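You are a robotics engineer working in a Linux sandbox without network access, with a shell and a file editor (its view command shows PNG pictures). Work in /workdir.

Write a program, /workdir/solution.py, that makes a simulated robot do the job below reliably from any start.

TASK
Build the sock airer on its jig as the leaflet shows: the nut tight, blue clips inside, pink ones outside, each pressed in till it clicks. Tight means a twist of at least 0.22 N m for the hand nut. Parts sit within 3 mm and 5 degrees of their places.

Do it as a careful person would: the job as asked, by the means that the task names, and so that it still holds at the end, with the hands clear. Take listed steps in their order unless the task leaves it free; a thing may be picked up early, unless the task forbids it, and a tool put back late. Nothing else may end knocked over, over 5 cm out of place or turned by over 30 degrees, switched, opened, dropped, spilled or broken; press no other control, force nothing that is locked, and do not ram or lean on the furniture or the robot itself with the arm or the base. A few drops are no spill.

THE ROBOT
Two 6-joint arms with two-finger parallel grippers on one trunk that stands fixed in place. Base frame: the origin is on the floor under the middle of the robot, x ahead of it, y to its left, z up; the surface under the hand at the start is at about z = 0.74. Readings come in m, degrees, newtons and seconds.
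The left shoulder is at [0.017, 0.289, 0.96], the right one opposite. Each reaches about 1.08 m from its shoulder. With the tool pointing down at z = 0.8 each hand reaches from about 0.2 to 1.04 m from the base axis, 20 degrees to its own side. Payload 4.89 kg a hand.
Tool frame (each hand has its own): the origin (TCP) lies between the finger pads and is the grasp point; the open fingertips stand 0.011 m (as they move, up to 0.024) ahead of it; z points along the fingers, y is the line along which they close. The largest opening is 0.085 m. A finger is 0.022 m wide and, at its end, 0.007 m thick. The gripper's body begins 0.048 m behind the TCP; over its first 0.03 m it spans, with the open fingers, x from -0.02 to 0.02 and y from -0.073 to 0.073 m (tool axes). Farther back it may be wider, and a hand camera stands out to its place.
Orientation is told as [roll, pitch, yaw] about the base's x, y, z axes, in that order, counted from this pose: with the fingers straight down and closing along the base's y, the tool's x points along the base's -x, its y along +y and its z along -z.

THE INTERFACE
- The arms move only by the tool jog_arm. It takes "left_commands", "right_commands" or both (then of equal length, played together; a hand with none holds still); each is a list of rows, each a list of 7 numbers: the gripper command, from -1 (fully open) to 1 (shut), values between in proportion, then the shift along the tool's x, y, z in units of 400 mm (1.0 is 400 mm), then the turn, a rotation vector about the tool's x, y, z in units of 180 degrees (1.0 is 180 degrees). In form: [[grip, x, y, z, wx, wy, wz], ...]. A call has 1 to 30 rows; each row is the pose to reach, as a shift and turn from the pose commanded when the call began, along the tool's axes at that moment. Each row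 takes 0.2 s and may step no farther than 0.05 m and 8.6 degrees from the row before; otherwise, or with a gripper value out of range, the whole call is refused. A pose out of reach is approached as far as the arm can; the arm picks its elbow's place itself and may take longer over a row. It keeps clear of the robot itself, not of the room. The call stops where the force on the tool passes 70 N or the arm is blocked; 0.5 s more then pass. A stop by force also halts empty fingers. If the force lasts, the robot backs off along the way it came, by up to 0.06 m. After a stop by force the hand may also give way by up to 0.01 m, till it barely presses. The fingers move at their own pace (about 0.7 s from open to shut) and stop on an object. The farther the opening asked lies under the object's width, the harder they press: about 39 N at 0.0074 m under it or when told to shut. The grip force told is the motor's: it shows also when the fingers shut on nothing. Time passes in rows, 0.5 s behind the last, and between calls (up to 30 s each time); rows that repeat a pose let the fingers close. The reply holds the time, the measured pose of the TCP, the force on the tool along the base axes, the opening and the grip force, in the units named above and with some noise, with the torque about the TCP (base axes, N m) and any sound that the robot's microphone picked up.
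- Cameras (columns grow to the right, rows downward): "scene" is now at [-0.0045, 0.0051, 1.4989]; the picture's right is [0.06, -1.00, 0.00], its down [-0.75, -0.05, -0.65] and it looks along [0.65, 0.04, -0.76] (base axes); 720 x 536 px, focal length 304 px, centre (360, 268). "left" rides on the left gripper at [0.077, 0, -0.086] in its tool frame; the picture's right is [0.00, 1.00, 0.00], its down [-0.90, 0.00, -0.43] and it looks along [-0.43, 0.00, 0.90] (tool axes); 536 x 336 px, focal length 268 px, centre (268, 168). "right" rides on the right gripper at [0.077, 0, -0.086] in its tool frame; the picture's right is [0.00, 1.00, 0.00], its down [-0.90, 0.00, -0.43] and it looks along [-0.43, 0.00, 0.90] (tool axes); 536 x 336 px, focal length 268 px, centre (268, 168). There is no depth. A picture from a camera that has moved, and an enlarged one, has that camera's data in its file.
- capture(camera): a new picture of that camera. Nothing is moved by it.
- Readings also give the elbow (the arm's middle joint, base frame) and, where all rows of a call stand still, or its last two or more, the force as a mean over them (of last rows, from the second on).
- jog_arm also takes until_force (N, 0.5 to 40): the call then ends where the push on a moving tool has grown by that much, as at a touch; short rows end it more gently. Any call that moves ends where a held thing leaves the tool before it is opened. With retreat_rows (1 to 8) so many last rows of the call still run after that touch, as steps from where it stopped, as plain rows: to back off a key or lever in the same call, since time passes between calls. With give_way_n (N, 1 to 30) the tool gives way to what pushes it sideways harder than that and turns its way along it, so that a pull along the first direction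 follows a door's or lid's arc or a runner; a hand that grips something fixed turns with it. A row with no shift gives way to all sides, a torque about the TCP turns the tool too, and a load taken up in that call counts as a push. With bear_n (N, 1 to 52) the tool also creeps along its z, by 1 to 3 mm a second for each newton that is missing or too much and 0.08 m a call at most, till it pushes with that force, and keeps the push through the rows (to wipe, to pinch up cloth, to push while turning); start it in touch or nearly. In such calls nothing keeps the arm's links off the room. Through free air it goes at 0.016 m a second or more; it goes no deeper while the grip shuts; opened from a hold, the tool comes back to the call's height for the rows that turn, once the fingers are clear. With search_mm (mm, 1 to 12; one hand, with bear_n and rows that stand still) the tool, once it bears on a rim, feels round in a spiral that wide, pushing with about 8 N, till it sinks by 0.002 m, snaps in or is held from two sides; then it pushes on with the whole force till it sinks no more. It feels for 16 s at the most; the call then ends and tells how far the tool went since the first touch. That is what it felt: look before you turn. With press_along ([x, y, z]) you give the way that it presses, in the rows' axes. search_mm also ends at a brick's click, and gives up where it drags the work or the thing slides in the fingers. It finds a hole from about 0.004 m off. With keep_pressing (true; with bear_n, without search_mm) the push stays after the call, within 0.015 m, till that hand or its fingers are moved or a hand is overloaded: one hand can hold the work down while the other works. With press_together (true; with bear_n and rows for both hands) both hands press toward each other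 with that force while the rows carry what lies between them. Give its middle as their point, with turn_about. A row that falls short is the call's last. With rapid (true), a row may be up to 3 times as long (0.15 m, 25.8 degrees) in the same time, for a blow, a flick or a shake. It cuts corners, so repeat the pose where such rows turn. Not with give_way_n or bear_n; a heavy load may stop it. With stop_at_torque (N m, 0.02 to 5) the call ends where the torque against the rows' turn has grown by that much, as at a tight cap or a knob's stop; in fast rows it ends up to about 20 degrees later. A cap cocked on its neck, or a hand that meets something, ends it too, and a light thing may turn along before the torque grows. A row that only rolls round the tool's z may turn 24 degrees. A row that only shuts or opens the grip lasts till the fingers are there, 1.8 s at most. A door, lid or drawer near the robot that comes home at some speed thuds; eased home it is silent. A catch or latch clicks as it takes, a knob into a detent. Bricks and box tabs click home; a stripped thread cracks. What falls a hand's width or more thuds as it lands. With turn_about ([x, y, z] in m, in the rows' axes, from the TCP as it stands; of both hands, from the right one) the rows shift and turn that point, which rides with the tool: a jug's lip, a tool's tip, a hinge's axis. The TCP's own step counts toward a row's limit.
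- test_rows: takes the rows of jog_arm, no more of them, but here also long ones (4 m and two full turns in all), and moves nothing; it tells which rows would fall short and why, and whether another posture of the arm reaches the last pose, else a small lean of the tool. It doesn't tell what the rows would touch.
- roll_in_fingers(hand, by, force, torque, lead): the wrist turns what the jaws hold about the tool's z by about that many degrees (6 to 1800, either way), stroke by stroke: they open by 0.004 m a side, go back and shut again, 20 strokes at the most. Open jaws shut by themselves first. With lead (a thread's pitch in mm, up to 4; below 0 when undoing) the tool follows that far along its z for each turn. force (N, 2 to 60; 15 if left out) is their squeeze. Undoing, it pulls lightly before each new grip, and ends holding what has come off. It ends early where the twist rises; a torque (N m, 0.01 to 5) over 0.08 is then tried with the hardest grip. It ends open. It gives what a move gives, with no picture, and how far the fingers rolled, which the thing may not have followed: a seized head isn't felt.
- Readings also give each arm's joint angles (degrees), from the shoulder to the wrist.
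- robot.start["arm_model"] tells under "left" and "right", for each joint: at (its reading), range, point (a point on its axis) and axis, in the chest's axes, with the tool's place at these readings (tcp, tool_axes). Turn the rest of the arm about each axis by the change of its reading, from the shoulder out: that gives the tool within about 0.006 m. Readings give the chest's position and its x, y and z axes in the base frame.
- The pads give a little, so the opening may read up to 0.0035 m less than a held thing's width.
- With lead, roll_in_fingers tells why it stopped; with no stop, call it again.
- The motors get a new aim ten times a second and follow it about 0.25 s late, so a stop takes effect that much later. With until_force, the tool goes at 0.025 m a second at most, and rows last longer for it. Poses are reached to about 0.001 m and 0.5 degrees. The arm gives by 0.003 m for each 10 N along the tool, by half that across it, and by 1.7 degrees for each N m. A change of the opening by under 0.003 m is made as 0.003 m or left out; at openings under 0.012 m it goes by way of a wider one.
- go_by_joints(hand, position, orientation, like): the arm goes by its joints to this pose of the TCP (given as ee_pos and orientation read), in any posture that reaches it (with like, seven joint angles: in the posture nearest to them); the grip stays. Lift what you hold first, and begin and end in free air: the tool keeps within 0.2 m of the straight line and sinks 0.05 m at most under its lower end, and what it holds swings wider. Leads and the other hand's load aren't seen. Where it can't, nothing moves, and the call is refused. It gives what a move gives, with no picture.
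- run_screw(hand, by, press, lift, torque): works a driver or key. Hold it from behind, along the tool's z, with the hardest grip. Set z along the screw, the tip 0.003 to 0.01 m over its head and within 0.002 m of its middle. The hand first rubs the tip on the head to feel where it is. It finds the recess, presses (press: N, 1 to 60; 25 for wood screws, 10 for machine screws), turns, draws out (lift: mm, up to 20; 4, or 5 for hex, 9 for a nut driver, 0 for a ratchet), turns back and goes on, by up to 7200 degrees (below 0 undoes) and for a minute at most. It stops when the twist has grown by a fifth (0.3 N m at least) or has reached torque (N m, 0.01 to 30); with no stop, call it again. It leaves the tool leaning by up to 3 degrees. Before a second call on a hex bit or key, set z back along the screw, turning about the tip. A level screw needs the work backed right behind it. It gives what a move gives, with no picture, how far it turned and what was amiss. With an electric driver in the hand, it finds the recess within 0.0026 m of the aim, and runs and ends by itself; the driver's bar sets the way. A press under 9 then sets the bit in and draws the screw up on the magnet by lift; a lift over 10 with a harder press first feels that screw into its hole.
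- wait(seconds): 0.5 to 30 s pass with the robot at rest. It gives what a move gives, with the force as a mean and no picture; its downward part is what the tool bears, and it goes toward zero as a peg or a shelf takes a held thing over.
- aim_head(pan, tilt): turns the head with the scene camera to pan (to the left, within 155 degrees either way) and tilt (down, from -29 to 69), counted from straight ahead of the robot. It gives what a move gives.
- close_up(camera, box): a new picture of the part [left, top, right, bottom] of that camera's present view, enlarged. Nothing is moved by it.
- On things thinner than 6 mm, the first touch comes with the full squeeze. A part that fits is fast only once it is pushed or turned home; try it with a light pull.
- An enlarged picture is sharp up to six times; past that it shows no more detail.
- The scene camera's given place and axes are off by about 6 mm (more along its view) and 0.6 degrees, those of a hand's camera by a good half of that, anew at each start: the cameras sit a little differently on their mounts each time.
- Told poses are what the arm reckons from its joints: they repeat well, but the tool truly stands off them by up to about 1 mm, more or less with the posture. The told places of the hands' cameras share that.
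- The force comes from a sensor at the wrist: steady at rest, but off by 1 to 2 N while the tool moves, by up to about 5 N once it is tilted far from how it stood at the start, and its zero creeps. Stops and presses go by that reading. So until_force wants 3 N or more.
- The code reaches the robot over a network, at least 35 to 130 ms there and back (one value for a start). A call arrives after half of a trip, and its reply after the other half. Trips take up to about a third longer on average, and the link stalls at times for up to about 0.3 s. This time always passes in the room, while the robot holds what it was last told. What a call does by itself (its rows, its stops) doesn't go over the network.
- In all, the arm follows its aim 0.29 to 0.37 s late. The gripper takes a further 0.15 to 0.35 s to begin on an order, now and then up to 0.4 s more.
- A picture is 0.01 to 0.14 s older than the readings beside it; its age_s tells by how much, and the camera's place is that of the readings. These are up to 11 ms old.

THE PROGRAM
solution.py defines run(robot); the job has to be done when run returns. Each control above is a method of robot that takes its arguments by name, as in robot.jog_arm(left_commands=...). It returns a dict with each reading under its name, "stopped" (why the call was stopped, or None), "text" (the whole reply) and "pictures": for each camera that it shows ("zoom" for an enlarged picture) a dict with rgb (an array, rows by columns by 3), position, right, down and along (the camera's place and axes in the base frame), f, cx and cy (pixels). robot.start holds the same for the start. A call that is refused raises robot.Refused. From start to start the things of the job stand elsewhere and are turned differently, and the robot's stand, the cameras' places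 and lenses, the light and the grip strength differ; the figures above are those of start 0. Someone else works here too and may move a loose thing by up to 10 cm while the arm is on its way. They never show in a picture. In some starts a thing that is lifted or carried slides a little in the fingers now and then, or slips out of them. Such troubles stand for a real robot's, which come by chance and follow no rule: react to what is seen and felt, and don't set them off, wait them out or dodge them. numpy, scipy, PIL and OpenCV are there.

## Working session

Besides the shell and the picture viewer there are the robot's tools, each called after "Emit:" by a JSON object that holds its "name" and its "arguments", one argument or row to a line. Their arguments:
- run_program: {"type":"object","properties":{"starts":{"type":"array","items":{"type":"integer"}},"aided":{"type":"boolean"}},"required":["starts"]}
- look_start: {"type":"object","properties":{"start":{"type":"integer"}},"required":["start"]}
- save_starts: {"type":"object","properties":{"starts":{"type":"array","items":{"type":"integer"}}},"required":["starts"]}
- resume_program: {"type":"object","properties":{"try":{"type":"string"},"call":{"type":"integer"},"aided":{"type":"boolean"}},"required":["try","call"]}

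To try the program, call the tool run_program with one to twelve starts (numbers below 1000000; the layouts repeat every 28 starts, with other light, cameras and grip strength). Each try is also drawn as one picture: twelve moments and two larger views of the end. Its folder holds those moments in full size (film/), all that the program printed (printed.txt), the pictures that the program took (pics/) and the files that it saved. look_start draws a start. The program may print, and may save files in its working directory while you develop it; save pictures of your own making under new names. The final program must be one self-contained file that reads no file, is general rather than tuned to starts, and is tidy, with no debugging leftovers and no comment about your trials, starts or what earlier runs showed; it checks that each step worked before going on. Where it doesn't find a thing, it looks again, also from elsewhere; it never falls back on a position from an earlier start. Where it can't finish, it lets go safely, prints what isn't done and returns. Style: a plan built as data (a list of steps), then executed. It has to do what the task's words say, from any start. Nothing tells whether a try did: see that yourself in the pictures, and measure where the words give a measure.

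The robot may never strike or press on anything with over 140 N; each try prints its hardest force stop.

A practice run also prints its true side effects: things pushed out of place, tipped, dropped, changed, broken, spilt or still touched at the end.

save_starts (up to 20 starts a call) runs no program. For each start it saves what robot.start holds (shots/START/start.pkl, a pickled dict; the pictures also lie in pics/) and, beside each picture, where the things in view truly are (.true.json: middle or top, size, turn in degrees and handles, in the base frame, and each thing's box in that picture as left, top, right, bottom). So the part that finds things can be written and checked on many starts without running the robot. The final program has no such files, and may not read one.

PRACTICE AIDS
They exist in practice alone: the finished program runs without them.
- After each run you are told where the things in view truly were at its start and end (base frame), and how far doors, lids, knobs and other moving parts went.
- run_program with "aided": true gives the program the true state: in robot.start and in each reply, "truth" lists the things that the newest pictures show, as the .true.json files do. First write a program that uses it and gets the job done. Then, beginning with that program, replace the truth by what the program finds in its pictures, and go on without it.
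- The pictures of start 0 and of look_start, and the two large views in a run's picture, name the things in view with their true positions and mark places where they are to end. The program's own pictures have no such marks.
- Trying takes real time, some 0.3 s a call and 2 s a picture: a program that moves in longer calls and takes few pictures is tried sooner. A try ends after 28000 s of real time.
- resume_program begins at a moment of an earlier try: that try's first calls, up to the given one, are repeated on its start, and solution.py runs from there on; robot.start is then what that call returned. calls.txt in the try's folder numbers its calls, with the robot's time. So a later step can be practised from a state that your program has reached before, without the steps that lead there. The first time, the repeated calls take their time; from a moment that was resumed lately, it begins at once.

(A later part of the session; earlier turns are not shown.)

```bash
cd /workdir && cat src/10_geometry.py src/20_vision.py
```

```text
"""Builds the sock airer on its jig: six arms, the hand nut, six blue and six pink clips.

Each hand camera is calibrated on the hub. Parts are found by colour and measured by fitting
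their edges: where they lie, in the fingers, and once more where they were put.
Poses are 4 x 4 matrices, lengths are in metres and angles in degrees.
"""
import contextlib
import copy
import itertools
from collections import namedtuple

import cv2
import numpy as np
from scipy import ndimage
from scipy.optimize import least_squares
from scipy.spatial.transform import Rotation

MM = 0.001
UP = np.array([0.0, 0.0, 1.0])


class Trouble(Exception):
    """Something did not go as planned; the step may be tried again."""


class NoWay(Trouble):
    """A hand cannot get to a place; nothing has moved."""


# ---------------------------------------------------------------- poses

def pose(position=(0, 0, 0), axes=np.eye(3)):
    T = np.eye(4)
    T[:3, :3], T[:3, 3] = axes, position
    return T


def turn(axes, degrees):
    return pose(axes=Rotation.from_euler(axes, degrees, degrees=True).as_matrix())


def shift(x=0.0, y=0.0, z=0.0):
    return pose((x, y, z))


def raised(T, height):
    return shift(z=height) @ T


def moved(T, step):
    return pose(step) @ T


def inv(T):
    return pose(-T[:3, :3].T @ T[:3, 3], T[:3, :3].T)


def apply(T, points):
    return np.asarray(points) @ T[:3, :3].T + T[:3, 3]


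def nudge(v):
    """The pose for three shifts and a rotation vector."""
    return pose(v[:3], cv2.Rodrigues(np.radians(np.asarray(v[3:6], float)))[0])


def twist(T):
    """The inverse of nudge."""
    return np.r_[T[:3, 3], Rotation.from_matrix(T[:3, :3]).as_rotvec(degrees=True)]


def apart(A, B):
    """The distance and the angle between two poses."""
    cosine = (np.trace(A[:3, :3].T @ B[:3, :3]) - 1) / 2
    return np.linalg.norm(A[:3, 3] - B[:3, 3]), np.degrees(np.arccos(np.clip(cosine, -1, 1)))


def unit(v):
    return v / np.maximum(np.linalg.norm(v, axis=-1, keepdims=True), 1e-12)


def tilt_of(T):
    return np.degrees(np.arccos(np.clip(T[2, 2], -1, 1)))


def bearing(v):
    return np.degrees(np.arctan2(v[1], v[0]))


def levelled(T):
    return pose(T[:3, 3]) @ turn("z", bearing(T[:3, 0]))


# ---------------------------------------------------------------- shapes

def polygon(radius, sides, x=0.0):
    angles = np.arange(sides) * 2 * np.pi / sides
    return np.c_[x + radius * np.cos(angles), radius * np.sin(angles)]


def rectangle(x0, x1, y0, y1):
    return np.array([(x0, y0), (x1, y0), (x1, y1), (x0, y1)], float)


def prism(outline, low, high, frame=np.eye(4)):
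    """The planes of a convex solid, sides first. The outline runs anticlockwise, in mm."""
    corners = np.asarray(outline) * MM
    out = unit(np.roll(corners, -1, 0) - corners)[:, ::-1] * (1, -1)
    sides = np.c_[out, np.zeros(len(out)), -(out * corners).sum(1)]
    return np.vstack([sides, (0, 0, 1, -high * MM), (0, 0, -1, low * MM)]) @ inv(frame)


def edge(a, b, face, wall, depth, spacing, frame=np.eye(4)):
    """Samples of a straight edge given in mm: point, direction, both normals, the wall's depth.

    An edge is used where it is an outline, or where its wall shows some pixels wide.
    """
    a, b = np.array(a, float), np.array(b, float)
    count = max(1, int(np.linalg.norm(b - a) / spacing))
    points = apply(frame, np.linspace(a, b, count + 2)[1:-1] * MM)
    vectors = unit(np.array([b - a, face, wall], float)) @ frame[:3, :3].T
    return np.c_[points, np.tile(np.r_[vectors.ravel(), depth * MM], (count, 1))]


def rim(outline, z, depth, spacing, frame=np.eye(4)):
    """The edges round a face that looks up; a hole's outline runs clockwise."""
    return np.vstack([edge((*a, z), (*b, z), UP, (b[1] - a[1], a[0] - b[0], 0), depth, spacing, frame)
                      for a, b in zip(outline, np.roll(outline, -1, 0))])


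def hidden(points, eye, solids, inset=0.0):
    """Which points a solid hides from the eye."""
    result = np.zeros(len(points), bool)
    for planes in solids:
        start = points @ planes[:, :3].T + planes[:, 3] + inset
        rate = (eye - points) @ planes[:, :3].T + 1e-15
        crossing = -start / rate
        enter = np.where(rate < 0, crossing, 0).max(1).clip(0)
        result |= enter < np.where(rate > 0, crossing, 1).min(1).clip(None, 1)
    return result


def clearance(balls, solids):
    """The least gap between balls (centre, radius) and solids."""
    least = np.inf
    middle = balls[:, :3].mean(0)
    size = (np.linalg.norm(balls[:, :3] - middle, axis=1) + balls[:, 3]).max()
    for planes in solids:
        if (planes[:, :3] @ middle + planes[:, 3]).max() - size > least:
            continue
        outside = balls[:, :3] @ planes[:, :3].T + planes[:, 3]
        side, cap = outside[:, :-2].max(1), outside[:, -2:].max(1)
        gap = np.where((side > 0) & (cap > 0), np.hypot(side, cap), np.maximum(side, cap))
        least = min(least, (gap - balls[:, 3]).min())
    return least


def balls_at(T, balls):
    return np.c_[apply(T, balls[:, :3]), balls[:, 3]]


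class Shape:
    """A rigid thing: edges to look for, solids that hide and obstruct, and balls that fill it."""

    def __init__(self, name, edges, solids, balls=(), key=(0, 0, 0), handle=(0, 0, 0), grips=(0,), lean=0,
                 symmetry=360, rests=()):
        self.name, self.edges, self.solids = name, np.vstack(edges), solids
        self.points = self.edges[::3, :3]
        self.balls = np.array(balls, float).reshape(-1, 4) * MM
        self.key = np.array(key) * MM        # the point that has to meet its seat
        self.handle = np.array(handle) * MM  # the size of the block, just under its origin, by which it is held
        self.width = self.handle[1]          # between the fingers while it is built in
        self.grips = np.array(grips) * MM    # where along the handle it may be taken, the best first
        self.lean = lean                     # how far the tool may lean while it is built in
        self.symmetry = symmetry             # the least turn that leaves it the same
        self.rests = rests                   # groups of sides that may be up while it is righted, the best first

    def solids_at(self, T, margin=0.0):
        back = inv(T)
        return [planes @ back - (0, 0, 0, margin) for planes in self.solids]


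DEEP = 1e6
OVER = turn("x", 180)
SIDES_UP = [np.eye(4), turn("y", 90), turn("y", -90), turn("x", 90), turn("x", -90), OVER]

# The jig with the hub. Origin: on the hub's axis, at the level where the arms lie; x through a pin.
JIG_HEIGHT, PIN_RADIUS, PIN_HEIGHT, STUD_HEIGHT = 78 * MM, 26 * MM, 11 * MM, 26.3 * MM
WEDGE = np.array([(22.22, -2.32), (40.35, -13.13), (40.35, 13.13), (22.22, 2.32)])
SLOTS = [turn("z", 60 * k) for k in range(6)]
JIG = Shape(
    "jig",
    [rim(WEDGE, 9, DEEP, 2.5, slot @ turn("z", 30)) for slot in SLOTS]
    + [rim(polygon(3.07, 10, 26), 10.25, DEEP, 9, slot) for slot in SLOTS]
    + [rim(polygon(68.05, 80)[::-1], 0, 6, 9)],
    [prism(WEDGE, 0, 9, slot @ turn("z", 30)) for slot in SLOTS]
    + [prism(polygon(4.5, 8), 0, 26.3), prism(polygon(148, 36), -20, 0)])

# The four posts on which the jig stands. Origin: that of the jig; x through a post.
QUARTERS = [turn("z", 90 * k) for k in range(4)]
POSTS = Shape(
    "posts",
    [rim(polygon(11, 12, 112), z, 0, 9, quarter) for quarter in QUARTERS for z in (-70, -55, -40)],
    [prism(polygon(radius, 10, 112), -78, top, quarter) for quarter in QUARTERS for radius, top in ((16, -20), (25, -75))])

# An arm. Origin: the middle of its ribbed face; x from the pin's hole toward the outer end.
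ARM_HEIGHT = 12 * MM
PIN_HOLE, CLIP_HOLES = -55 * MM, {"blue": -3 * MM, "pink": 51 * MM}
ARM_FACES = (np.eye(4), shift(z=-ARM_HEIGHT) @ OVER)
ARM_RIBS = (rectangle(-35, -15, -3, 3), rectangle(9, 39, -3, 3))
ARM = Shape(
    "arm",
    [rim(rectangle(-63, 63, -8, 8), 0, 12, 2.5, face) for face in ARM_FACES]
    + [rim(polygon(radius, 20, x)[::-1], 0, DEEP, 9, face)
       for face in ARM_FACES for x, radius in ((-55, 3.47), (-3, 2.92), (51, 2.92))],
    [prism(rectangle(-63, 63, -8, 8), -12, 0)] + [prism(rib, 0, 2.5) for rib in ARM_RIBS],
    [(x, y, -6, 6.5) for x in range(-57, 58, 19) for y in (-3, 3)],
    key=(-55, 0, -12), handle=(126, 16, 12), grips=(-8, 8, -22, 24, 40, -40, 56, -56), lean=30,
    rests=(SIDES_UP[1:3], SIDES_UP[3:]))
RIBS = Shape("ribs", [rim(rib, 2.5, DEEP, 2.5) for rib in ARM_RIBS], ARM.solids)

# The hand nut, taken as round. Origin: the middle of the knob's top.
NUT_HEIGHT, NUT_PITCH = 24 * MM, 1.25
NUT = Shape(
    "nut",
    [rim(polygon(16.75, 48), 0, 20, 9), rim(polygon(4.24, 30)[::-1], 0, DEEP, 9),
     rim(polygon(38.1, 60), -20, 4, 9), rim(polygon(38.1, 60), 24, 4, 9, OVER)],
    [prism(polygon(16.9, 16), -20, 0), prism(polygon(38.1, 20), -24, -20)],
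    [(x, y, -22, 3) for x, y in polygon(36, 16)] + [(0, 0, -11, 13)],
    key=(0, 0, -24), handle=(33.5, 33.5, 19.5), symmetry=30)

# A clip. Origin: the middle of its jaws' end; the stud points along -z, y is across its flat sides.
CLIP_HEIGHT, CLIP_STUD = 55 * MM, 8 * MM
CLIP_SIDES = [turn("z", yaw) @ turn("x", 90) for yaw in (0, 180)]
CLIP_PROFILE = np.array([(6.6, -46.8), (10.4, -46.8), (6.62, -24.5), (5.92, -4.65), (3.6, 0), (0.38, 0)])
CLIP_HEAD = np.array(list(itertools.product((-3, 3), (-3, 0, 3), (-1, -5, -10)))) * MM  # points inside the jaws


def clip_edges(side):
    """The edges of one half of a clip: round both flat sides, and from one of them to the other."""
    walls = [(b[1] - a[1], a[0] - b[0], 0) for a, b in zip(CLIP_PROFILE, CLIP_PROFILE[1:])] + [(-1, 0, 0)]
    edges = []
    for a, b, wall, next_wall in zip(CLIP_PROFILE, CLIP_PROFILE[1:], walls, walls[1:]):
        edges += [edge((*a, z), (*b, z), (0, 0, z), wall, 0, 1.0, side) for z in (-6, 6)]
        edges += [edge((*b, -5), (*b, 5), wall, next_wall, 0, 0.6, side)] if np.cross(wall, next_wall)[2] > 0 else []
    return np.vstack(edges)


def both_halves(profile):
    return prism(np.vstack([profile, profile[::-1] * (-1, 1)]), -6, 6, CLIP_SIDES[0])


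CLIP = Shape(
    "clip",
    [clip_edges(side) for side in CLIP_SIDES],
    [both_halves(CLIP_PROFILE[2:5]), both_halves(CLIP_PROFILE[1:3]),
     prism(polygon(6.5, 12), -55, -51), prism(polygon(2.8, 8), -63, -47)],
    [(0, 0, -7, 8), (0, 0, -23, 9), (0, 0, -41, 12), (0, 0, -53, 7), (0, 0, -60, 3)],
    key=(0, 0, -63), handle=(13.2, 12, 47), grips=(0, -4, 4, -16, 16, -23, 23), lean=36, symmetry=180,
    rests=(SIDES_UP[1:5],))

# The board in which the clips stand. Origin: the middle of its top.
BOARD_HEIGHT = 15 * MM
BOARD = Shape("board", [rim(rectangle(-72, 72, -90, 90), 0, 15, 4)], [prism(rectangle(-72, 72, -90, 90), -15, 0)])
SOCKET = Shape("socket", [rim(rectangle(-3.2, 3.2, -3.2, 3.2)[::-1], 0, DEEP, 1)], [])
BOARD_SEATS = np.array([shift(x * MM, y * MM, CLIP_HEIGHT) for x in (-52, 0, 52) for y in (-69, -23, 23, 69)])

# The leaflet, a tent of card, with a margin. Origin: the middle of its lower edge; it leans toward x.
LEAFLET = Shape("leaflet", [rim(rectangle(0, 305, -215, 215), 0, 0, 25, shift(z=0.005) @ turn("y", -60))],
                [prism([(-12, 0), (250, 0), (165, 280), (145, 280)], -225, 225, turn("x", 90))])


# ---------------------------------------------------------------- pictures

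COLOURS = {  # what has to be positive, given log(red / green) and log(blue / green) with the table's grey at zero
    "green": lambda a, b: (-0.22 - a, 0.02 + 0.2 * a - b),
    "blue": lambda a, b: (-0.25 - a, b - 0.17),
    "pink": lambda a, b: (a - 0.28, b + 0.13),
    "yellow": lambda a, b: (a + 0.05, -0.21 - 0.6 * np.maximum(a, 0.1) - 0.5 * b),
    "wood": lambda a, b: (a - 0.1, -0.2 - b, 0.42 + 1.2 * a + b),
    None: lambda a, b: (np.ones(a.shape),),
}


def chroma(rgb):
    logs = np.log(rgb + 4.0)
    return np.stack([logs[..., 0] - logs[..., 1], logs[..., 2] - logs[..., 1]], -1)


def grey_of(picture):
    """The camera's colour cast, from the greyish middle of a picture."""
    rgb = cv2.blur(picture["rgb"].astype(np.float32), (5, 5))
    rgb = rgb[len(rgb) // 8:len(rgb) * 2 // 3]
    tint = chroma(rgb)
    return np.median(tint[(rgb.min(2) > 30) & (np.abs(tint).max(2) < 0.3)], 0)


def lookup(image, pixels):
    pixels = pixels.astype(np.float32)
    return cv2.remap(image, pixels[..., 0], pixels[..., 1], cv2.INTER_LINEAR)


class View:
    """A picture, the pose of its camera and the solids that may stand in its way."""

    def __init__(self, picture, grey, camera=None, blockers=()):
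        axes = np.array([picture["right"], picture["down"], picture["along"]]).T
        self.told = pose(picture["position"], Rotation.from_matrix(axes).as_matrix())
        self.camera = self.told if camera is None else camera
        self.f, self.centre = picture["f"], np.array([picture["cx"], picture["cy"]]) - 0.5
        self.image = cv2.GaussianBlur(picture["rgb"].astype(np.float32), (0, 0), 0.8)
        self.grey, self.blockers = grey, list(blockers)

    def behind(self, solids):
        """The same view with more in its way."""
        view = copy.copy(self)
        view.blockers = self.blockers + solids
        return view

    def project(self, points, camera=None):
        local = apply(inv(self.camera if camera is None else camera), points)
        return self.centre + self.f * local[..., :2] / np.maximum(local[..., 2:], 1e-3)

    def on_level(self, pixels, z):
        """Where the rays through these pixels meet the level z."""
        rays = np.c_[(pixels - self.centre) / self.f, np.ones(len(pixels))] @ self.camera[:3, :3].T
        return self.camera[:3, 3] + rays * (z - self.camera[2, 3]) / np.minimum(rays[:, 2:], -1e-3)

    def within(self, pixels, margin=5):
        return ((pixels > margin) & (pixels < np.array(self.image.shape[1::-1]) - margin - 1)).all(-1)

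    def scale(self, points):
        """Pixels to the metre at these points."""
        return self.f / np.maximum(apply(inv(self.camera), points)[..., 2], 1e-3)

    def has_colour(self, rgb, colour, leeway=0.13):
        """Where the colour shows; the leeway allows for gloss and blur."""
        tint = chroma(rgb) - self.grey
        return np.min(COLOURS[colour](tint[..., 0], tint[..., 1]), 0) > -leeway

    def mask(self, colour):
        return (self.has_colour(self.image, colour, 0) & (self.image.max(2) > 18)).astype(np.float32)

    def shows(self, points):
        return self.within(self.project(points)) & ~hidden(points, self.camera[:3, 3], self.blockers)

    def edges(self, shape, T):
        """The shape's edge samples that this view shows: points, directions, ways out, creases."""
        E, eye = shape.edges, apply(inv(T), self.camera[:3, 3])
        sight = unit(eye - E[:, :3])
        face, wall = (E[:, 6:9] * sight).sum(1), (E[:, 9:12] * sight).sum(1)
        world = apply(T, E[:, :3])
        wide = wall * E[:, 12] * self.scale(world) > 4
        keep = np.where(wall > 0, wide | (face <= 0) & (E[:, 12] == 0), face > 0)
        keep &= self.shows(world) & ~hidden(E[:, :3], eye, shape.solids, 0.3 * MM)
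        out = np.where(face[:, None] > 0, E[:, 9:12], E[:, 6:9])
        crease = (face > 0) & (wall > 0) & (E[:, 6:9] @ T[2, :3] > 0.7)
        return E[keep, :3], E[keep, 3:6], out[keep], crease[keep]

    def normals(self, T, points, along, out):
        """Pixels and outward picture normals of edge samples, for one pose or for a stack of them."""
        pixels, ahead, beyond = (self.project(p @ T[..., :3, :3].swapaxes(-1, -2) + T[..., None, :3, 3])
                                 for p in (points, points + along * 1e-4, points + out * 1e-4))
        normals = unit(ahead - pixels)[..., ::-1] * (1, -1)
        return pixels, normals * np.sign(((beyond - pixels) * normals).sum(-1, keepdims=True))

    def best_of(self, shape, colour, poses, slack):
        """Of many like poses, the one whose edges lie within slack of the strongest contrasts."""
        unblocked, poses, scores = copy.copy(self), np.asarray(poses), []
        unblocked.blockers = []
        points, along, out, _ = unblocked.edges(shape, poses[len(poses) // 2])
        if len(points) < 8:
            return poses[len(poses) // 2]
        reach = max(2.0, slack * self.scale(poses[0][:3, 3]))
        for first in range(0, len(poses), 500):
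            pixels, normals = self.normals(poses[first:first + 500], points, along, out)
            inner, outer = (lookup(self.image, pixels + normals * side) for side in (-reach, reach))
            contrast = np.linalg.norm(inner - outer, axis=2) / (np.linalg.norm(inner, axis=2) + 20)
            scores += list((contrast.clip(0, 0.3) * self.has_colour(inner, colour) * self.within(pixels, reach)).sum(1))
        return poses[np.argmax(scores)]

    def match(self, shape, colour, T, slack):
        """Picture edges near the shape's: model points, pixels, normals, and how many were sought."""
        points, along, out, crease = self.edges(shape, T)
        if not len(points):
            return points, np.zeros((0, 2)), np.zeros((0, 2)), 0
        pixels, normals = self.normals(T, points, along, out)
        reach = max(3, int(slack * self.scale(apply(T, points)).mean()))
        steps = np.arange(-reach - 3, reach + 4)
        line = pixels[:, None] + normals[:, None] * steps[:, None]
        beside = normals[:, None, ::-1] * (1, -1)
        profile = np.mean([lookup(self.image, line + beside * k) for k in (-1.5, 0, 1.5)], 0)
        change = profile[:, 3:-1] - profile[:, 1:-3]
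        slope = np.linalg.norm(change, axis=2)
        before, peak, after = slope[:, :-2], slope[:, 1:-1], slope[:, 2:]
        valid = (peak > before) & (peak >= after) & (peak > 4 + slope.min(1)[:, None]) & self.within(line[:, 3:-3], 3)
        valid &= self.has_colour(profile[:, :-6], colour) & ~(crease[:, None] & (change[:, 1:-1].sum(2) > 0))
        score = valid * peak * np.exp(-(steps[3:-3] / reach) ** 2)
        found = np.flatnonzero(score.max(1) > 0)
        at = found, score.argmax(1)[found]
        offset = steps[3:-3][at[1]] + 0.5 * (before[at] - after[at]) / (before[at] - 2 * peak[at] + after[at])
        return points[found], pixels[found] + normals[found] * offset[:, None], normals[found], len(points)

    def misses(self, matches, T, camera=None):
        """How far, in pixels, matched edges lie from those of the shape at T."""
        points, pixels, normals, _ = matches
        return ((self.project(apply(T, points), camera) - pixels) * normals).sum(1)

    def plan(self, colour, z):
        """The colour's mask laid on the level z, as a map of the table."""
        grid = np.dstack([*MAP, np.full(MAP[0].shape, z)])
        plan = lookup(self.mask(colour), self.project(grid).clip(-9, 9999))
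        plan[plan > 0] *= self.shows(grid[plan > 0])
        return plan


CELL = 2 * MM
MAP = np.meshgrid(np.arange(0.2, 1.3, CELL), np.arange(-0.8, 0.9, CELL))


def on_map(cells):
    return np.array([MAP[0][0, 0], MAP[1][0, 0]]) + np.asarray(cells) * CELL


def softened(misses, soft):
    """Residuals whose squares make a Cauchy loss, so that stray edges count little."""
    return np.sign(misses) * soft * np.sqrt(np.log1p((misses / soft) ** 2))


def fit(views, shape, colour, T, play, slack=2.5 * MM, anchor=None):
    """The pose near T that fits the views, and the share of its edges that were seen.

    play tells how far each of the six coordinates may be expected to lie from the anchor, in mm and degrees.
    """
    anchor = T if anchor is None else anchor
    play = np.asarray(play) * (MM, MM, MM, 1, 1, 1)
    x = twist(inv(anchor) @ T) / play
    scale = np.mean([view.scale(T[:3, 3]) for view in views])

    def misses(v):
        moved = anchor @ nudge(v * play)
        return np.concatenate([view.misses(found, moved) for view, found in zip(views, matches)])

    for share in (1, 0.7, 0.4, 0.3, 0.2, 0.2):
        matches = [view.match(shape, colour, T, slack * share) for view in views]
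        if len(misses(x)) < 12:
            return T, 0.0
        soft = max(0.7, 0.3 * slack * share * scale)
        x = least_squares(lambda v: np.r_[softened(misses(v), soft), v], x, method="lm", max_nfev=60).x
        T = anchor @ nudge(x * play)
    return T, (np.abs(misses(x)) < max(1.2, 0.15 * slack * scale)).sum() / sum(found[3] for found in matches)


def best_seen(fits):
    return max(fits, key=lambda found: found[1], default=(None, 0.0))


def play_on(normal, slide, swing, stiff=0.01):
    """The play of a thing that can slide and swing on a plane; normal is in the thing's axes."""
    across = np.arange(3) == np.abs(normal).argmax()
    return np.r_[np.where(across, stiff, slide), np.where(across, swing, stiff)]


def spread(T, xs=(0,), ys=(0,), zs=(0,), pitches=(0,), yaws=(0,)):
    """A grid of poses round T, in mm and degrees along its own axes."""
    grid = np.array(list(itertools.product(xs, ys, zs, (0,), pitches, yaws)), float)
    poses = np.tile(np.eye(4), (len(grid), 1, 1))
    poses[:, :3, 3], poses[:, :3, :3] = grid[:, :3] * MM, Rotation.from_rotvec(grid[:, 3:], degrees=True).as_matrix()
    return T @ poses


def span(reach, step):
    return np.arange(-reach, reach + step / 2, step)


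def spot_jig(view, z):
    """The middle of the wooden disc with the pale hub in it, or None."""
    radius = np.hypot(*np.meshgrid(span(0.15, CELL), span(0.15, CELL)))
    ring, hub = (radius > 0.048) & (radius < 0.13), radius < 0.04
    score = cv2.filter2D(view.plan("wood", z), -1, (ring / ring.sum() - hub / hub.sum()).astype(np.float32))
    _, best, _, cell = cv2.minMaxLoc(score)
    return np.r_[on_map(cell), z] if best > 0.45 else None


def spot_leaflet(view, places, yaws, slack):
    """Of these places and turns, the pose at which the leaflet's outline is lighter inside than outside, or None."""
    paper = np.log(cv2.morphologyEx(view.image.mean(2), cv2.MORPH_CLOSE, np.ones((7, 7))) + 5)
    found, best = None, 0.6
    for yaw in yaws:
        outline, out = (apply(turn("z", yaw), LEAFLET.edges[:, k:k + 3]) for k in (0, 9))
        inner, outer = (lookup(paper, view.project(places[:, None] + outline + out * side)) for side in (-slack, slack))
        score = ((inner - outer) / 0.15).clip(-1, 1).mean(1)
        if score.max() > best:
            found, best = pose(places[score.argmax()]) @ turn("z", yaw), score.max()
    return found


def spot_blotches(plan):
    """The places at which a map holds something of a part's size, the largest first."""
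    solid = cv2.morphologyEx((plan > 0.5).astype(np.uint8), cv2.MORPH_OPEN, np.ones((3, 3)))
    _, _, stats, middles = cv2.connectedComponentsWithStats(solid)
    areas = stats[:, cv2.CC_STAT_AREA]
    return [on_map(middles[k]) for k in np.argsort(-areas)[:10] if 20 < areas[k] < 4000]


def spot_patches(plan, length, width, least=0.5):
    """The places (x, y, yaw) at which a map holds patches of this size."""
    rows, columns = np.nonzero(plan > 0.5)
    if len(rows) * CELL ** 2 < least * length * width:
        return []
    half = int((np.hypot(length, width) / 2 + 0.012) / CELL)
    corner = np.maximum((columns.min() - half, rows.min() - half), 0)
    plan = plan[corner[1]:rows.max() + half, corner[0]:columns.max() + half].copy()
    grid = np.dstack(np.meshgrid(span(half, 1), span(half, 1))) * CELL
    yaws, kernels, found = np.arange(0, 180, 5), [], []
    for yaw in yaws:
        outside = (np.abs(grid @ turn("z", yaw)[:2, :2]) - (length / 2, width / 2)).max(2)
        inside, round_it = outside < 0, (outside > 0.003) & (outside < 0.012)
        kernels.append((inside / inside.sum() - 0.6 * round_it / round_it.sum()).astype(np.float32))
    while len(found) < 12:
        scores = np.array([cv2.filter2D(plan, -1, kernel, borderType=cv2.BORDER_CONSTANT) for kernel in kernels])
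        k, row, column = np.unravel_index(scores.argmax(), scores.shape)
        if scores.max() < least:
            break
        found.append((*on_map(corner + (column, row)), yaws[k]))
        box = cv2.boxPoints(((float(column), float(row)), (length / CELL + 4, width / CELL + 4), float(yaws[k])))
        cv2.fillConvexPoly(plan, box.round().astype(np.int32), 0)
    return found
```

```bash
cd /workdir && cat src/30_hand.py src/40_bench.py
```

```text
# ---------------------------------------------------------------- the robot

DOWNWARD = turn("y", 180)
CAMERA_MOUNT = pose((0.077, 0, -0.086)) @ turn("y", -25.49) @ turn("z", 90)
GAZE = np.array([-0.225, 0, 0.974])  # a line of sight, in the tool's axes, that is clear of the fingers
FULL_OPENING, FINGERTIP = 0.085, 0.0245
ROLL_LIMIT = 171
POSE_STEP, TURN_STEP = 1 * MM, 0.5   # the arm takes its aim in these steps


class Hand:
    """One arm with its gripper and camera."""

    def __init__(self, robot, name):
        self.robot, self.name, self.reading = robot, name, robot.start
        self.opening, self.heard = FULL_OPENING, ""
        self.load = self.hold = None  # the part in the fingers, and its pose in the tool's axes
        self.mount, self.grey = CAMERA_MOUNT, grey_of(robot.start["pictures"][name])
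        self.field = View(robot.start["pictures"][name], self.grey)
        model = robot.start["arm_model"][name]
        point, axis, tcp = np.array(model["point"]), np.array(model["axis"]), np.array(model["tcp"])
        self.shoulder = point[0] + robot.start["chest position"]
        self.upper_arm = np.linalg.norm(np.cross(point[3] - point[1], axis[1]))
        self.forearm = np.linalg.norm(np.cross(point[4] - point[3], axis[1]))
        self.tool_length = abs((tcp - point[5]) @ axis[6])
        self.wrist_length = abs((tcp - point[5]) @ axis[5])
        self.offset = (point[5] - point[0]) @ axis[1]
        self.rest = pose((0.36, 0.6 * np.sign(self.shoulder[1]), 1.08)) @ DOWNWARD

    def read(self, what):
        return self.reading[f"{self.name}_{what}"]

    @property
    def pose(self):
        return pose(self.read("ee_pos")) @ turn("xyz", self.read("orientation")) @ DOWNWARD

    @property
    def width(self):
        return self.read("grip_width")

    @property
    def load_pose(self):
        return self.pose @ self.hold

    # Kinematics

    def wrist(self, position, pointing):
        """The wrist's two centres, the axis between them and the normal of the arm's plane."""
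        outer = position - self.tool_length * pointing
        x, y, _ = outer - self.shoulder
        heading = np.arctan2(y, x) - np.arcsin(np.clip(self.offset / np.hypot(x, y), -1, 1))
        normal = np.array([-np.sin(heading), np.cos(heading), 0])
        axis = unit(np.cross(pointing, normal))
        return outer, outer - self.wrist_length * axis, axis, normal

    def roll(self, T):
        axis = self.wrist(T[:3, 3], T[:3, 2])[2]
        return np.degrees(np.arctan2(-T[:3, 1] @ axis, -T[:3, 0] @ axis))

    def posed(self, position, pointing, roll):
        axis = self.wrist(position, pointing)[2]
        return pose(position, np.c_[-axis, np.cross(axis, pointing), pointing]) @ nudge((0, 0, 0, 0, 0, -roll))

    def spare_reach(self, T):
        _, inner, _, normal = self.wrist(T[:3, 3], T[:3, 2])
        length = np.linalg.norm(inner - self.offset * normal - self.shoulder)
        return min(self.upper_arm + self.forearm - 8 * MM - length, length - 0.2)

    def reaches(self, T, spare=0.0):
        return self.spare_reach(T) >= spare and abs(self.roll(T)) < ROLL_LIMIT - 500 * spare

    def body(self, T, width):
        """Balls that fill the fingers, the gripper, its camera and the wrist."""
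        half = width / MM / 2
        side = [(x, half + 3.5, 18.5, 6) for x in (-5, 5)] + [(x, half + 7, z, 7.5) for x in (-5, 5) for z in (10, -4)]
        side += [(0, half + 17, -27, 15), (0, half + 26, -44, 16), (0, 0.4 * half + 44, -68, 19), (0, 25, -92, 22)]
        middle = [(0, 0, -70, 23), (83, 0, -99, 21), (55, 0, -114, 14), (-43, 0, -101, 26)]
        middle += [(0, 0, z, 45) for z in (-128, -165, -205)]
        balls = np.array(side + [(x, -y, z, r) for x, y, z, r in side] + middle) * MM
        outer, inner, _, normal = self.wrist(T[:3, 3], T[:3, 2])
        joints = [outer, inner] + [inner - k * self.offset * normal for k in (0.5, 1, 1.3)]
        joints += [joints[3] + k * (self.shoulder - joints[3]) for k in (0.12, 0.24)]
        return np.vstack([balls_at(T, balls), np.c_[joints, np.full(len(joints), 0.065)]])

    def solids(self, T, width):
        """What the other hand has to keep clear of."""
        return self.blockers(T, width) + [prism(rectangle(-70, 105, -70, 70), -310, -78, T)]

    def line(self, start, goal, step):
        """Poses from start to goal, with the wrist rolling the way that its range allows."""
        rolls = self.roll(start), self.roll(goal)
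        count = max(1, int(np.ceil(apart(start, goal)[0] / step)), int(abs(rolls[1] - rolls[0]) / 8))
        while True:
            path = [self.posed(start[:3, 3] * (1 - k) + goal[:3, 3] * k, unit(start[:3, 2] * (1 - k) + goal[:3, 2] * k),
                               rolls[0] * (1 - k) + rolls[1] * k) for k in np.linspace(0, 1, count + 1)]
            widest = max(apart(a, b)[1] for a, b in zip(path, path[1:]))
            if widest < 7.8 or count > 200:
                return path[1:]
            count = int(count * widest / 7.8) + 1

    # Motion

    def order(self, control, **arguments):
        """Calls one of the robot's controls and notes what was heard; returns why it stopped early, or None."""
        try:
            self.reading = control(**arguments)
        except self.robot.Refused as refusal:
            raise Trouble(f"the robot refused an order: {refusal}")
        self.heard += "".join(line for line in self.reading["text"].splitlines() if line.startswith("heard"))
        return self.reading["stopped"]

    def play(self, path, **options):
        """Runs through the poses; returns why the arm stopped early, or None."""
        grip = float(np.clip(1 - 2 * self.opening / FULL_OPENING, -1, 1))
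        for first in range(0, len(path), 30):
            here = inv(self.pose)
            rows = [[grip, *(twist(here @ T) / (0.4, 0.4, 0.4, 180, 180, 180)).tolist()] for T in path[first:first + 30]]
            if self.order(self.robot.jog_arm, **{f"{self.name}_commands": rows}, **options):
                return self.reading["stopped"]
        return None

    def follow(self, path):
        stopped = self.play(path)
        distance, angle = apart(self.pose, path[-1])
        if stopped or distance > 0.012 or angle > 3:
            raise Trouble(f"the {self.name} hand did not get where it was sent: {stopped}")

    def move(self, goal, step=0.02):
        if not self.reaches(goal, -4 * MM):
            raise Trouble(f"a pose is out of the {self.name} hand's reach")
        self.follow(self.line(self.pose, goal, step))

    def settle(self, goal, key=(0, 0, 0)):
        """Brings the key point (in the tool's axes) as near to its place as the arm's steps allow."""
        target = apply(goal, key)
        for _ in range(4):
            here = self.pose
            nearest = np.round(twist(goal @ inv(here))[3:] / TURN_STEP)
            options = []
            for extra in itertools.product((0, -1, 1), repeat=3):
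                T = pose(here[:3, 3], nudge(np.r_[0, 0, 0, (nearest + extra) * TURN_STEP])[:3, :3] @ here[:3, :3])
                options.append(pose(np.round((target - apply(T, key)) / POSE_STEP) * POSE_STEP) @ T)

            def cost(T):
                return np.linalg.norm((apply(T, key) - target) * (1, 1, 0.3)) + 0.5 * MM * apart(T, goal)[1] ** 2

            best = min(options, key=cost)
            if cost(here) < cost(best) + 0.2 * MM:
                return
            self.move(best)

    def feel(self, way, force, step=2 * MM):
        """Shifts the tool until it meets this force, and leaves it unloaded; returns whether it met anything."""
        count = max(1, int(np.ceil(np.linalg.norm(way) / step)))
        path = [pose(np.asarray(way) * k) @ self.pose for k in np.linspace(0, 1, min(count, 30) + 1)[1:]]
        if self.play(path, until_force=force):
            return True
        give = (self.pose - path[-1])[:3, 3]
        if np.linalg.norm(give) < 3 * MM:
            return False
        self.play([pose(give) @ self.pose] * 2)
        return True

    def grip(self, opening):
        if opening != self.opening:
            self.opening = opening
            self.play([self.pose] * 2)

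    def pause(self):
        self.order(self.robot.wait, seconds=0.5)

    # Sight

    def blockers(self, T, width):
        """Solids for the fingers and the palm."""
        half = width / MM / 2
        tip = 25.5 - 13 * (half / 42.5) ** 3
        solids = [prism(rectangle(-21, 21, -70, 70), -90, -47, T)]
        for side in (T, T @ turn("z", 180)):
            solids += [prism(rectangle(-12, 12, half - 0.7, half + 15), -20, tip, side),
                       prism(rectangle(-17, 17, min(half + 0.6, 20), half + 45), -50, tip - 39, side)]
        return solids

    def outlook(self, T):
        """A view that tells what the camera would have in sight from this pose of the tool."""
        view = self.field.behind(self.blockers(T, self.width))
        view.camera = T @ self.mount
        return view

    def snap(self, points=None, margin=0.008):
        """A new view from the hand's camera, enlarged to these points if any are given."""
        whole = self.outlook(self.pose)
        size = np.array(whole.image.shape[1::-1], float)
        zoom = 1.0
        if points is not None:
            pixels, room = whole.project(points), margin * whole.scale(points)[:, None]
            low, high = (pixels - room).min(0).clip(0, size), (pixels + room).max(0).clip(0, size)
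            zoom = min(6.0, (size / np.maximum(high - low, 1)).min())
        if zoom < 1.1:
            picture = self.robot.capture(camera=self.name)["pictures"][self.name]
        else:
            corner = ((low + high - size / zoom) / 2).clip(0, size - size / zoom)
            box = np.r_[corner, corner + size / zoom].tolist()
            picture = self.robot.close_up(camera=self.name, box=box)["pictures"]["zoom"]
        return View(picture, self.grey, whole.camera, whole.blockers)


# ---------------------------------------------------------------- the workplace

TABLE = 0.74
FREE = 0.02  # the gap kept in travelling
KNOWN = (1, 2, 0.01, 0.01, 0.01, 0.5)  # the play of a thing that has been measured before


class Part:
    """A thing on the table, where it was last seen, and whether it is built in or lies as it fell."""

    def __init__(self, shape, colour, T, fixed=False):
        self.shape, self.colour, self.pose, self.fixed, self.fallen = shape, colour, T, fixed, False

    def __str__(self):
        return f"{self.colour or 'airer'} {self.shape.name}"

    @property
    def points(self):
        return apply(self.pose, self.shape.points)


class Bench:
    """What is known of the table, and how the hands get about on it."""

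    def __init__(self, robot):
        self.robot = robot
        self.hands = [Hand(robot, "left"), Hand(robot, "right")]
        self.table = TABLE
        self.jig = self.leaflet = None
        self.doubt = 0.025  # how far the leaflet may stand from where it was seen
        self.home = None  # the hub's pose as it was found
        self.parts = []
        self.ground = []  # the outline of all that was seen to lie on the table
        self.built = {}   # the part that each finished step put in
        self.lost = []    # places at which parts went missing, the latest first
        self.grasp = None  # how the last part was taken
        self.misses = []   # the tool's poses at which the fingers did not get their part

    def other(self, hand):
        return self.hands[hand is self.hands[0]]

    def loose(self, shape, colour):
        held = [hand.load for hand in self.hands]
        return [p for p in self.parts if (p.shape, p.colour) == (shape, colour) and not p.fixed and p not in held]

    def forget(self, part):
        """Notes that a part is no longer known to be where it was."""
        self.parts = [each for each in self.parts if each is not part]
        self.lost.insert(0, part.pose[:2, 3])

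    def solids(self, without=(), margin=0.0):
        """Everything that stands on the table, but for these parts and those in a hand."""
        skipped = [*without, *(hand.load for hand in self.hands)]
        solids = [] if self.leaflet is None else LEAFLET.solids_at(self.leaflet, self.doubt)
        return solids + [s for p in self.parts if p not in skipped for s in p.shape.solids_at(p.pose, margin)]

    def swung(self, T, angle):
        """A pose turned about the hub's axis."""
        return self.jig.pose @ turn("z", angle) @ inv(self.jig.pose) @ T

    def gap(self, balls, solids):
        return min(clearance(balls, solids), (balls[:, 2] - balls[:, 3]).min() - self.table)

    def room(self, hand, poses):
        """The least gap that the hand and its load keep in passing these poses."""
        balls = [hand.body(T, hand.width) for T in poses]
        if hand.load:
            balls += [balls_at(T @ hand.hold, hand.load.shape.balls) for T in poses]
        other = self.other(hand)
        return self.gap(np.vstack(balls), self.solids() + (other.solids(other.pose, other.width) if other.load else []))

    def way(self, hand, goal):
        """A free path to the goal: straight if possible, else out from under any rim and over the things between."""
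        start = hand.pose
        tightest = self.room(hand, [start, goal]) - 1.5 * MM
        narrow = np.clip(tightest, -3 * MM, 1 * MM)

        def above(T, height, inward=0):
            T = raised(T, max(0.0, self.table + height - T[2, 3]))
            step = unit((hand.shoulder - T[:3, 3]) * (1, 1, 0)) * 0.005
            return next((P for P in (pose(step * k) @ T for k in range(inward, 60)) if hand.spare_reach(P) > 0), T)

        def free(a, b, wanted):
            path = [a] + hand.line(a, b, 0.012)
            between = [T for T in path if min(apart(T, start)[0], apart(T, goal)[0]) > 0.025]
            return (min(map(hand.spare_reach, path)) > -4 * MM and self.room(hand, path) >= min(wanted, tightest)
                    and (not between or self.room(hand, between) >= wanted))

        if free(start, goal, 0.006 if apart(start, goal)[0] < 0.12 else FREE):
            stops = [start, goal]
        else:
            asides = [start] + [shift(*step) @ start for radius in (0.02, 0.05, 0.09) for step in polygon(radius, 12)]
            out = next((T for wanted, T in itertools.product((0.008, narrow), asides)
                        if free(start, T, min(wanted, tightest)) and free(T, above(T, 0.14), wanted)), start)
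            for wanted, inward, height in itertools.product((FREE, 0.006), (0, 30), np.arange(0.1, 0.4, 0.04)):
                stops = [start, out, above(out, height), above(out, height, inward),
                         above(goal, height, inward), above(goal, height), goal]
                if all(free(stops[k], stops[k + 1], narrow if k in (1, 5) else wanted) for k in (2, 4, 3, 1, 5)):
                    break
            else:
                raise NoWay(f"the {hand.name} hand has no free way")
        legs = [(a, b) for a, b in zip(stops, stops[1:]) if not np.allclose(a, b)]
        return [T for a, b in legs for T in hand.line(a, b, 0.03 if hand.load else 0.04) + [b]] or [goal]

    def go(self, hand, goal):
        """Takes a hand to a pose in free air, with the other one out of the way unless it holds something."""
        if not self.other(hand).load:
            self.park(self.other(hand))
        hand.follow(self.way(hand, goal))

    def park(self, hand):
        if hand.pose[2, 2] > -0.5:  # a level tool has to be turned down before it comes near its shoulder
            hand.follow(self.way(hand, hand.posed((hand.pose + hand.rest)[:3, 3] / 2, -UP, 0)))
        if apart(hand.pose, hand.rest)[0] > 0.02:
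            hand.follow(self.way(hand, hand.rest))

    def viewpoint(self, hand, points, distance, roll=None, pointing=-UP):
        """The free pose, nearest to this roll and pointing, from which the camera sees the points."""
        middle, solids = points.mean(0), self.solids([p for p in self.parts if not p.fixed])
        roll = hand.roll(hand.pose) if roll is None else roll
        pointings = [pointing] + [leaning(tilt, bearing(middle - hand.shoulder) + swing)
                                  for tilt in (10, 20, 30, 40, 50) for swing in (0, -40, 40, -80, 80)]
        options = []
        for z, r in itertools.product(pointings, [roll, *span(150, 50)]):
            T = hand.posed(middle, z, r)
            T = pose(middle - apply(T, hand.mount[:3, 3] + GAZE * distance)) @ T
            if hand.reaches(T, 0.005):
                unseen = hidden(points, apply(T, hand.mount[:3, 3]), solids, 2 * MM).mean()
                options.append((100 * np.linalg.norm(z - pointing) + 0.15 * abs(r - roll) + 200 * unseen, T))
        for _, T in sorted(options, key=lambda option: option[0]):
            if self.room(hand, [T]) > 0.025:
                return T
        raise NoWay(f"the {hand.name} hand finds no place to look from")

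    def nearer_hand(self, place):
        return min(self.hands, key=lambda hand: np.linalg.norm(place - hand.shoulder))

    def head_view(self):
        for hand in self.hands:
            self.park(hand)
        picture = self.robot.capture(camera="scene")["pictures"]["scene"]
        return View(picture, grey_of({"rgb": picture["rgb"][len(picture["rgb"]) // 3:, 180:-180]}))


def leaning(tilt, heading):
    """The direction that is so far from straight down, toward this heading."""
    return apply(turn("yz", (-tilt, heading)), -UP)


def find_jig(bench):
    """Finds the jig and the leaflet with the head."""
    for pan, tilt in ((0, 48), (20, 45), (-20, 45), (0, 60)):
        bench.robot.aim_head(pan=pan, tilt=tilt)
        view = bench.head_view()
        middle = spot_jig(view, bench.table + JIG_HEIGHT)
        if bench.jig is None and middle is not None:
            bench.jig = Part(JIG, None, pose(middle), fixed=True)
            bench.parts.append(bench.jig)
        if bench.leaflet is None:
            places = np.array(list(itertools.product(np.arange(0.5, 1.3, 0.01), span(0.8, 0.01), [bench.table])))
            bench.leaflet = spot_leaflet(view, places, span(45, 3), 0.011)
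        if bench.jig and bench.leaflet is not None:
            return
    if not bench.jig:
        raise Trouble("the jig is not to be seen")


def solve_mount(views, poses, level=None):
    """The jig's pose and the camera's error that agree best with several views of the hub."""
    play = np.array([20 * MM] * 3 + [0.2, 0.2, 10] + [5 * MM] * 3 + [0.5] * 3)
    anchor, x = levelled(poses[0]), np.zeros(12)
    if level is not None:
        anchor[2, 3], play[2] = level, 0.01 * MM
    matches = [view.match(JIG, None, T, 0.5 * MM) for view, T in zip(views, poses)]

    def misses(v):
        jig, error = anchor @ nudge((v * play)[:6]), nudge((v * play)[6:])
        return np.concatenate([view.misses(m, jig, view.told @ error) for view, m in zip(views, matches)])

    for soft in (20, 3, 1):
        x = least_squares(lambda v: np.r_[softened(misses(v), soft), 5 * v], x, method="lm").x
    if np.median(np.abs(misses(x))) > 1.0:
        raise Trouble("the views of the hub disagree")
    return levelled(anchor @ nudge((x * play)[:6])), CAMERA_MOUNT @ nudge((x * play)[6:])


def feel_level(bench, hand):
    """The level of the jig's ring, by a light touch."""
    middle = bench.jig.pose[:3, 3]
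    place = middle + 0.105 * unit((hand.shoulder - middle) * (1, 1, 0))
    hand.grip(0.02)
    bench.go(hand, hand.posed(place + UP * (FINGERTIP + 0.009), -UP, hand.roll(hand.pose)))
    touched = hand.feel(-UP * 0.018, 4, 0.8 * MM)
    hand.pause()
    level = hand.pose[2, 3] - FINGERTIP
    hand.move(raised(hand.pose, 0.04))
    if not touched:
        raise Trouble("the jig is not where it was seen")
    return level


def calibrate(bench, side):
    """Measures the hub from several sides, and with it how the hand's camera sits."""
    hand = next(hand for hand in bench.hands if hand.name == side)
    hand.grip(FULL_OPENING)
    jig, views, poses = bench.jig.pose, [], []
    outward = bearing(jig[:3, 3] - hand.shoulder)
    for roll, tilt, swing in ((0, 20, 0), (-70, 25, 80), (-150, 0, 0), (-70, 25, -60),
                              (70, 25, -80), (150, 0, 0), (70, 25, 60)):
        points = apply(jig, JIG.points)
        bench.go(hand, bench.viewpoint(hand, points, 0.19, roll, leaning(tilt, outward + swing)))
        view = hand.snap(points, 0.02 if views else 0.05)
        guess = jig
        if not views:
            middle = spot_jig(view, jig[2, 3])
            guess = jig if middle is None else pose(middle, jig[:3, :3])
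            guess = view.best_of(JIG, None, spread(guess, span(6, 2), span(6, 2), yaws=span(30, 4)), 2 * MM)
        guess = view.best_of(JIG, None, spread(guess, span(18, 1.5), span(18, 1.5)), 2 * MM)
        T, seen = fit([view], JIG, None, guess, (20, 20, 10, 1, 1, 5), 3 * MM)
        if seen > 0.6:
            jig = jig if views else T
            views.append(view)
            poses.append(T)
    if len(views) < 5:
        raise Trouble(f"the {side} camera does not make out the hub")
    bench.jig.pose, hand.mount = solve_mount(views, poses)
    bench.jig.pose, hand.mount = solve_mount(views, poses, feel_level(bench, hand))
    bench.home, bench.table = bench.jig.pose, bench.jig.pose[2, 3] - JIG_HEIGHT


def measure_leaflet(bench):
    """Measures more closely where the leaflet stands, so that the hands can work beside it."""
    if bench.leaflet is not None:
        hand, yaw = bench.nearer_hand(bench.leaflet[:3, 3]), bearing(bench.leaflet[:3, 0])
        bench.go(hand, bench.viewpoint(hand, apply(bench.leaflet, LEAFLET.points), 0.5, 0, leaning(45, yaw)))
        hand.grip(FULL_OPENING)
        T = spot_leaflet(hand.snap(), spread(bench.leaflet, span(60, 2), span(60, 2))[:, :3, 3], yaw + span(8, 1), 0.004)
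        if T is not None:
            bench.leaflet, bench.doubt = T, 0.0
```

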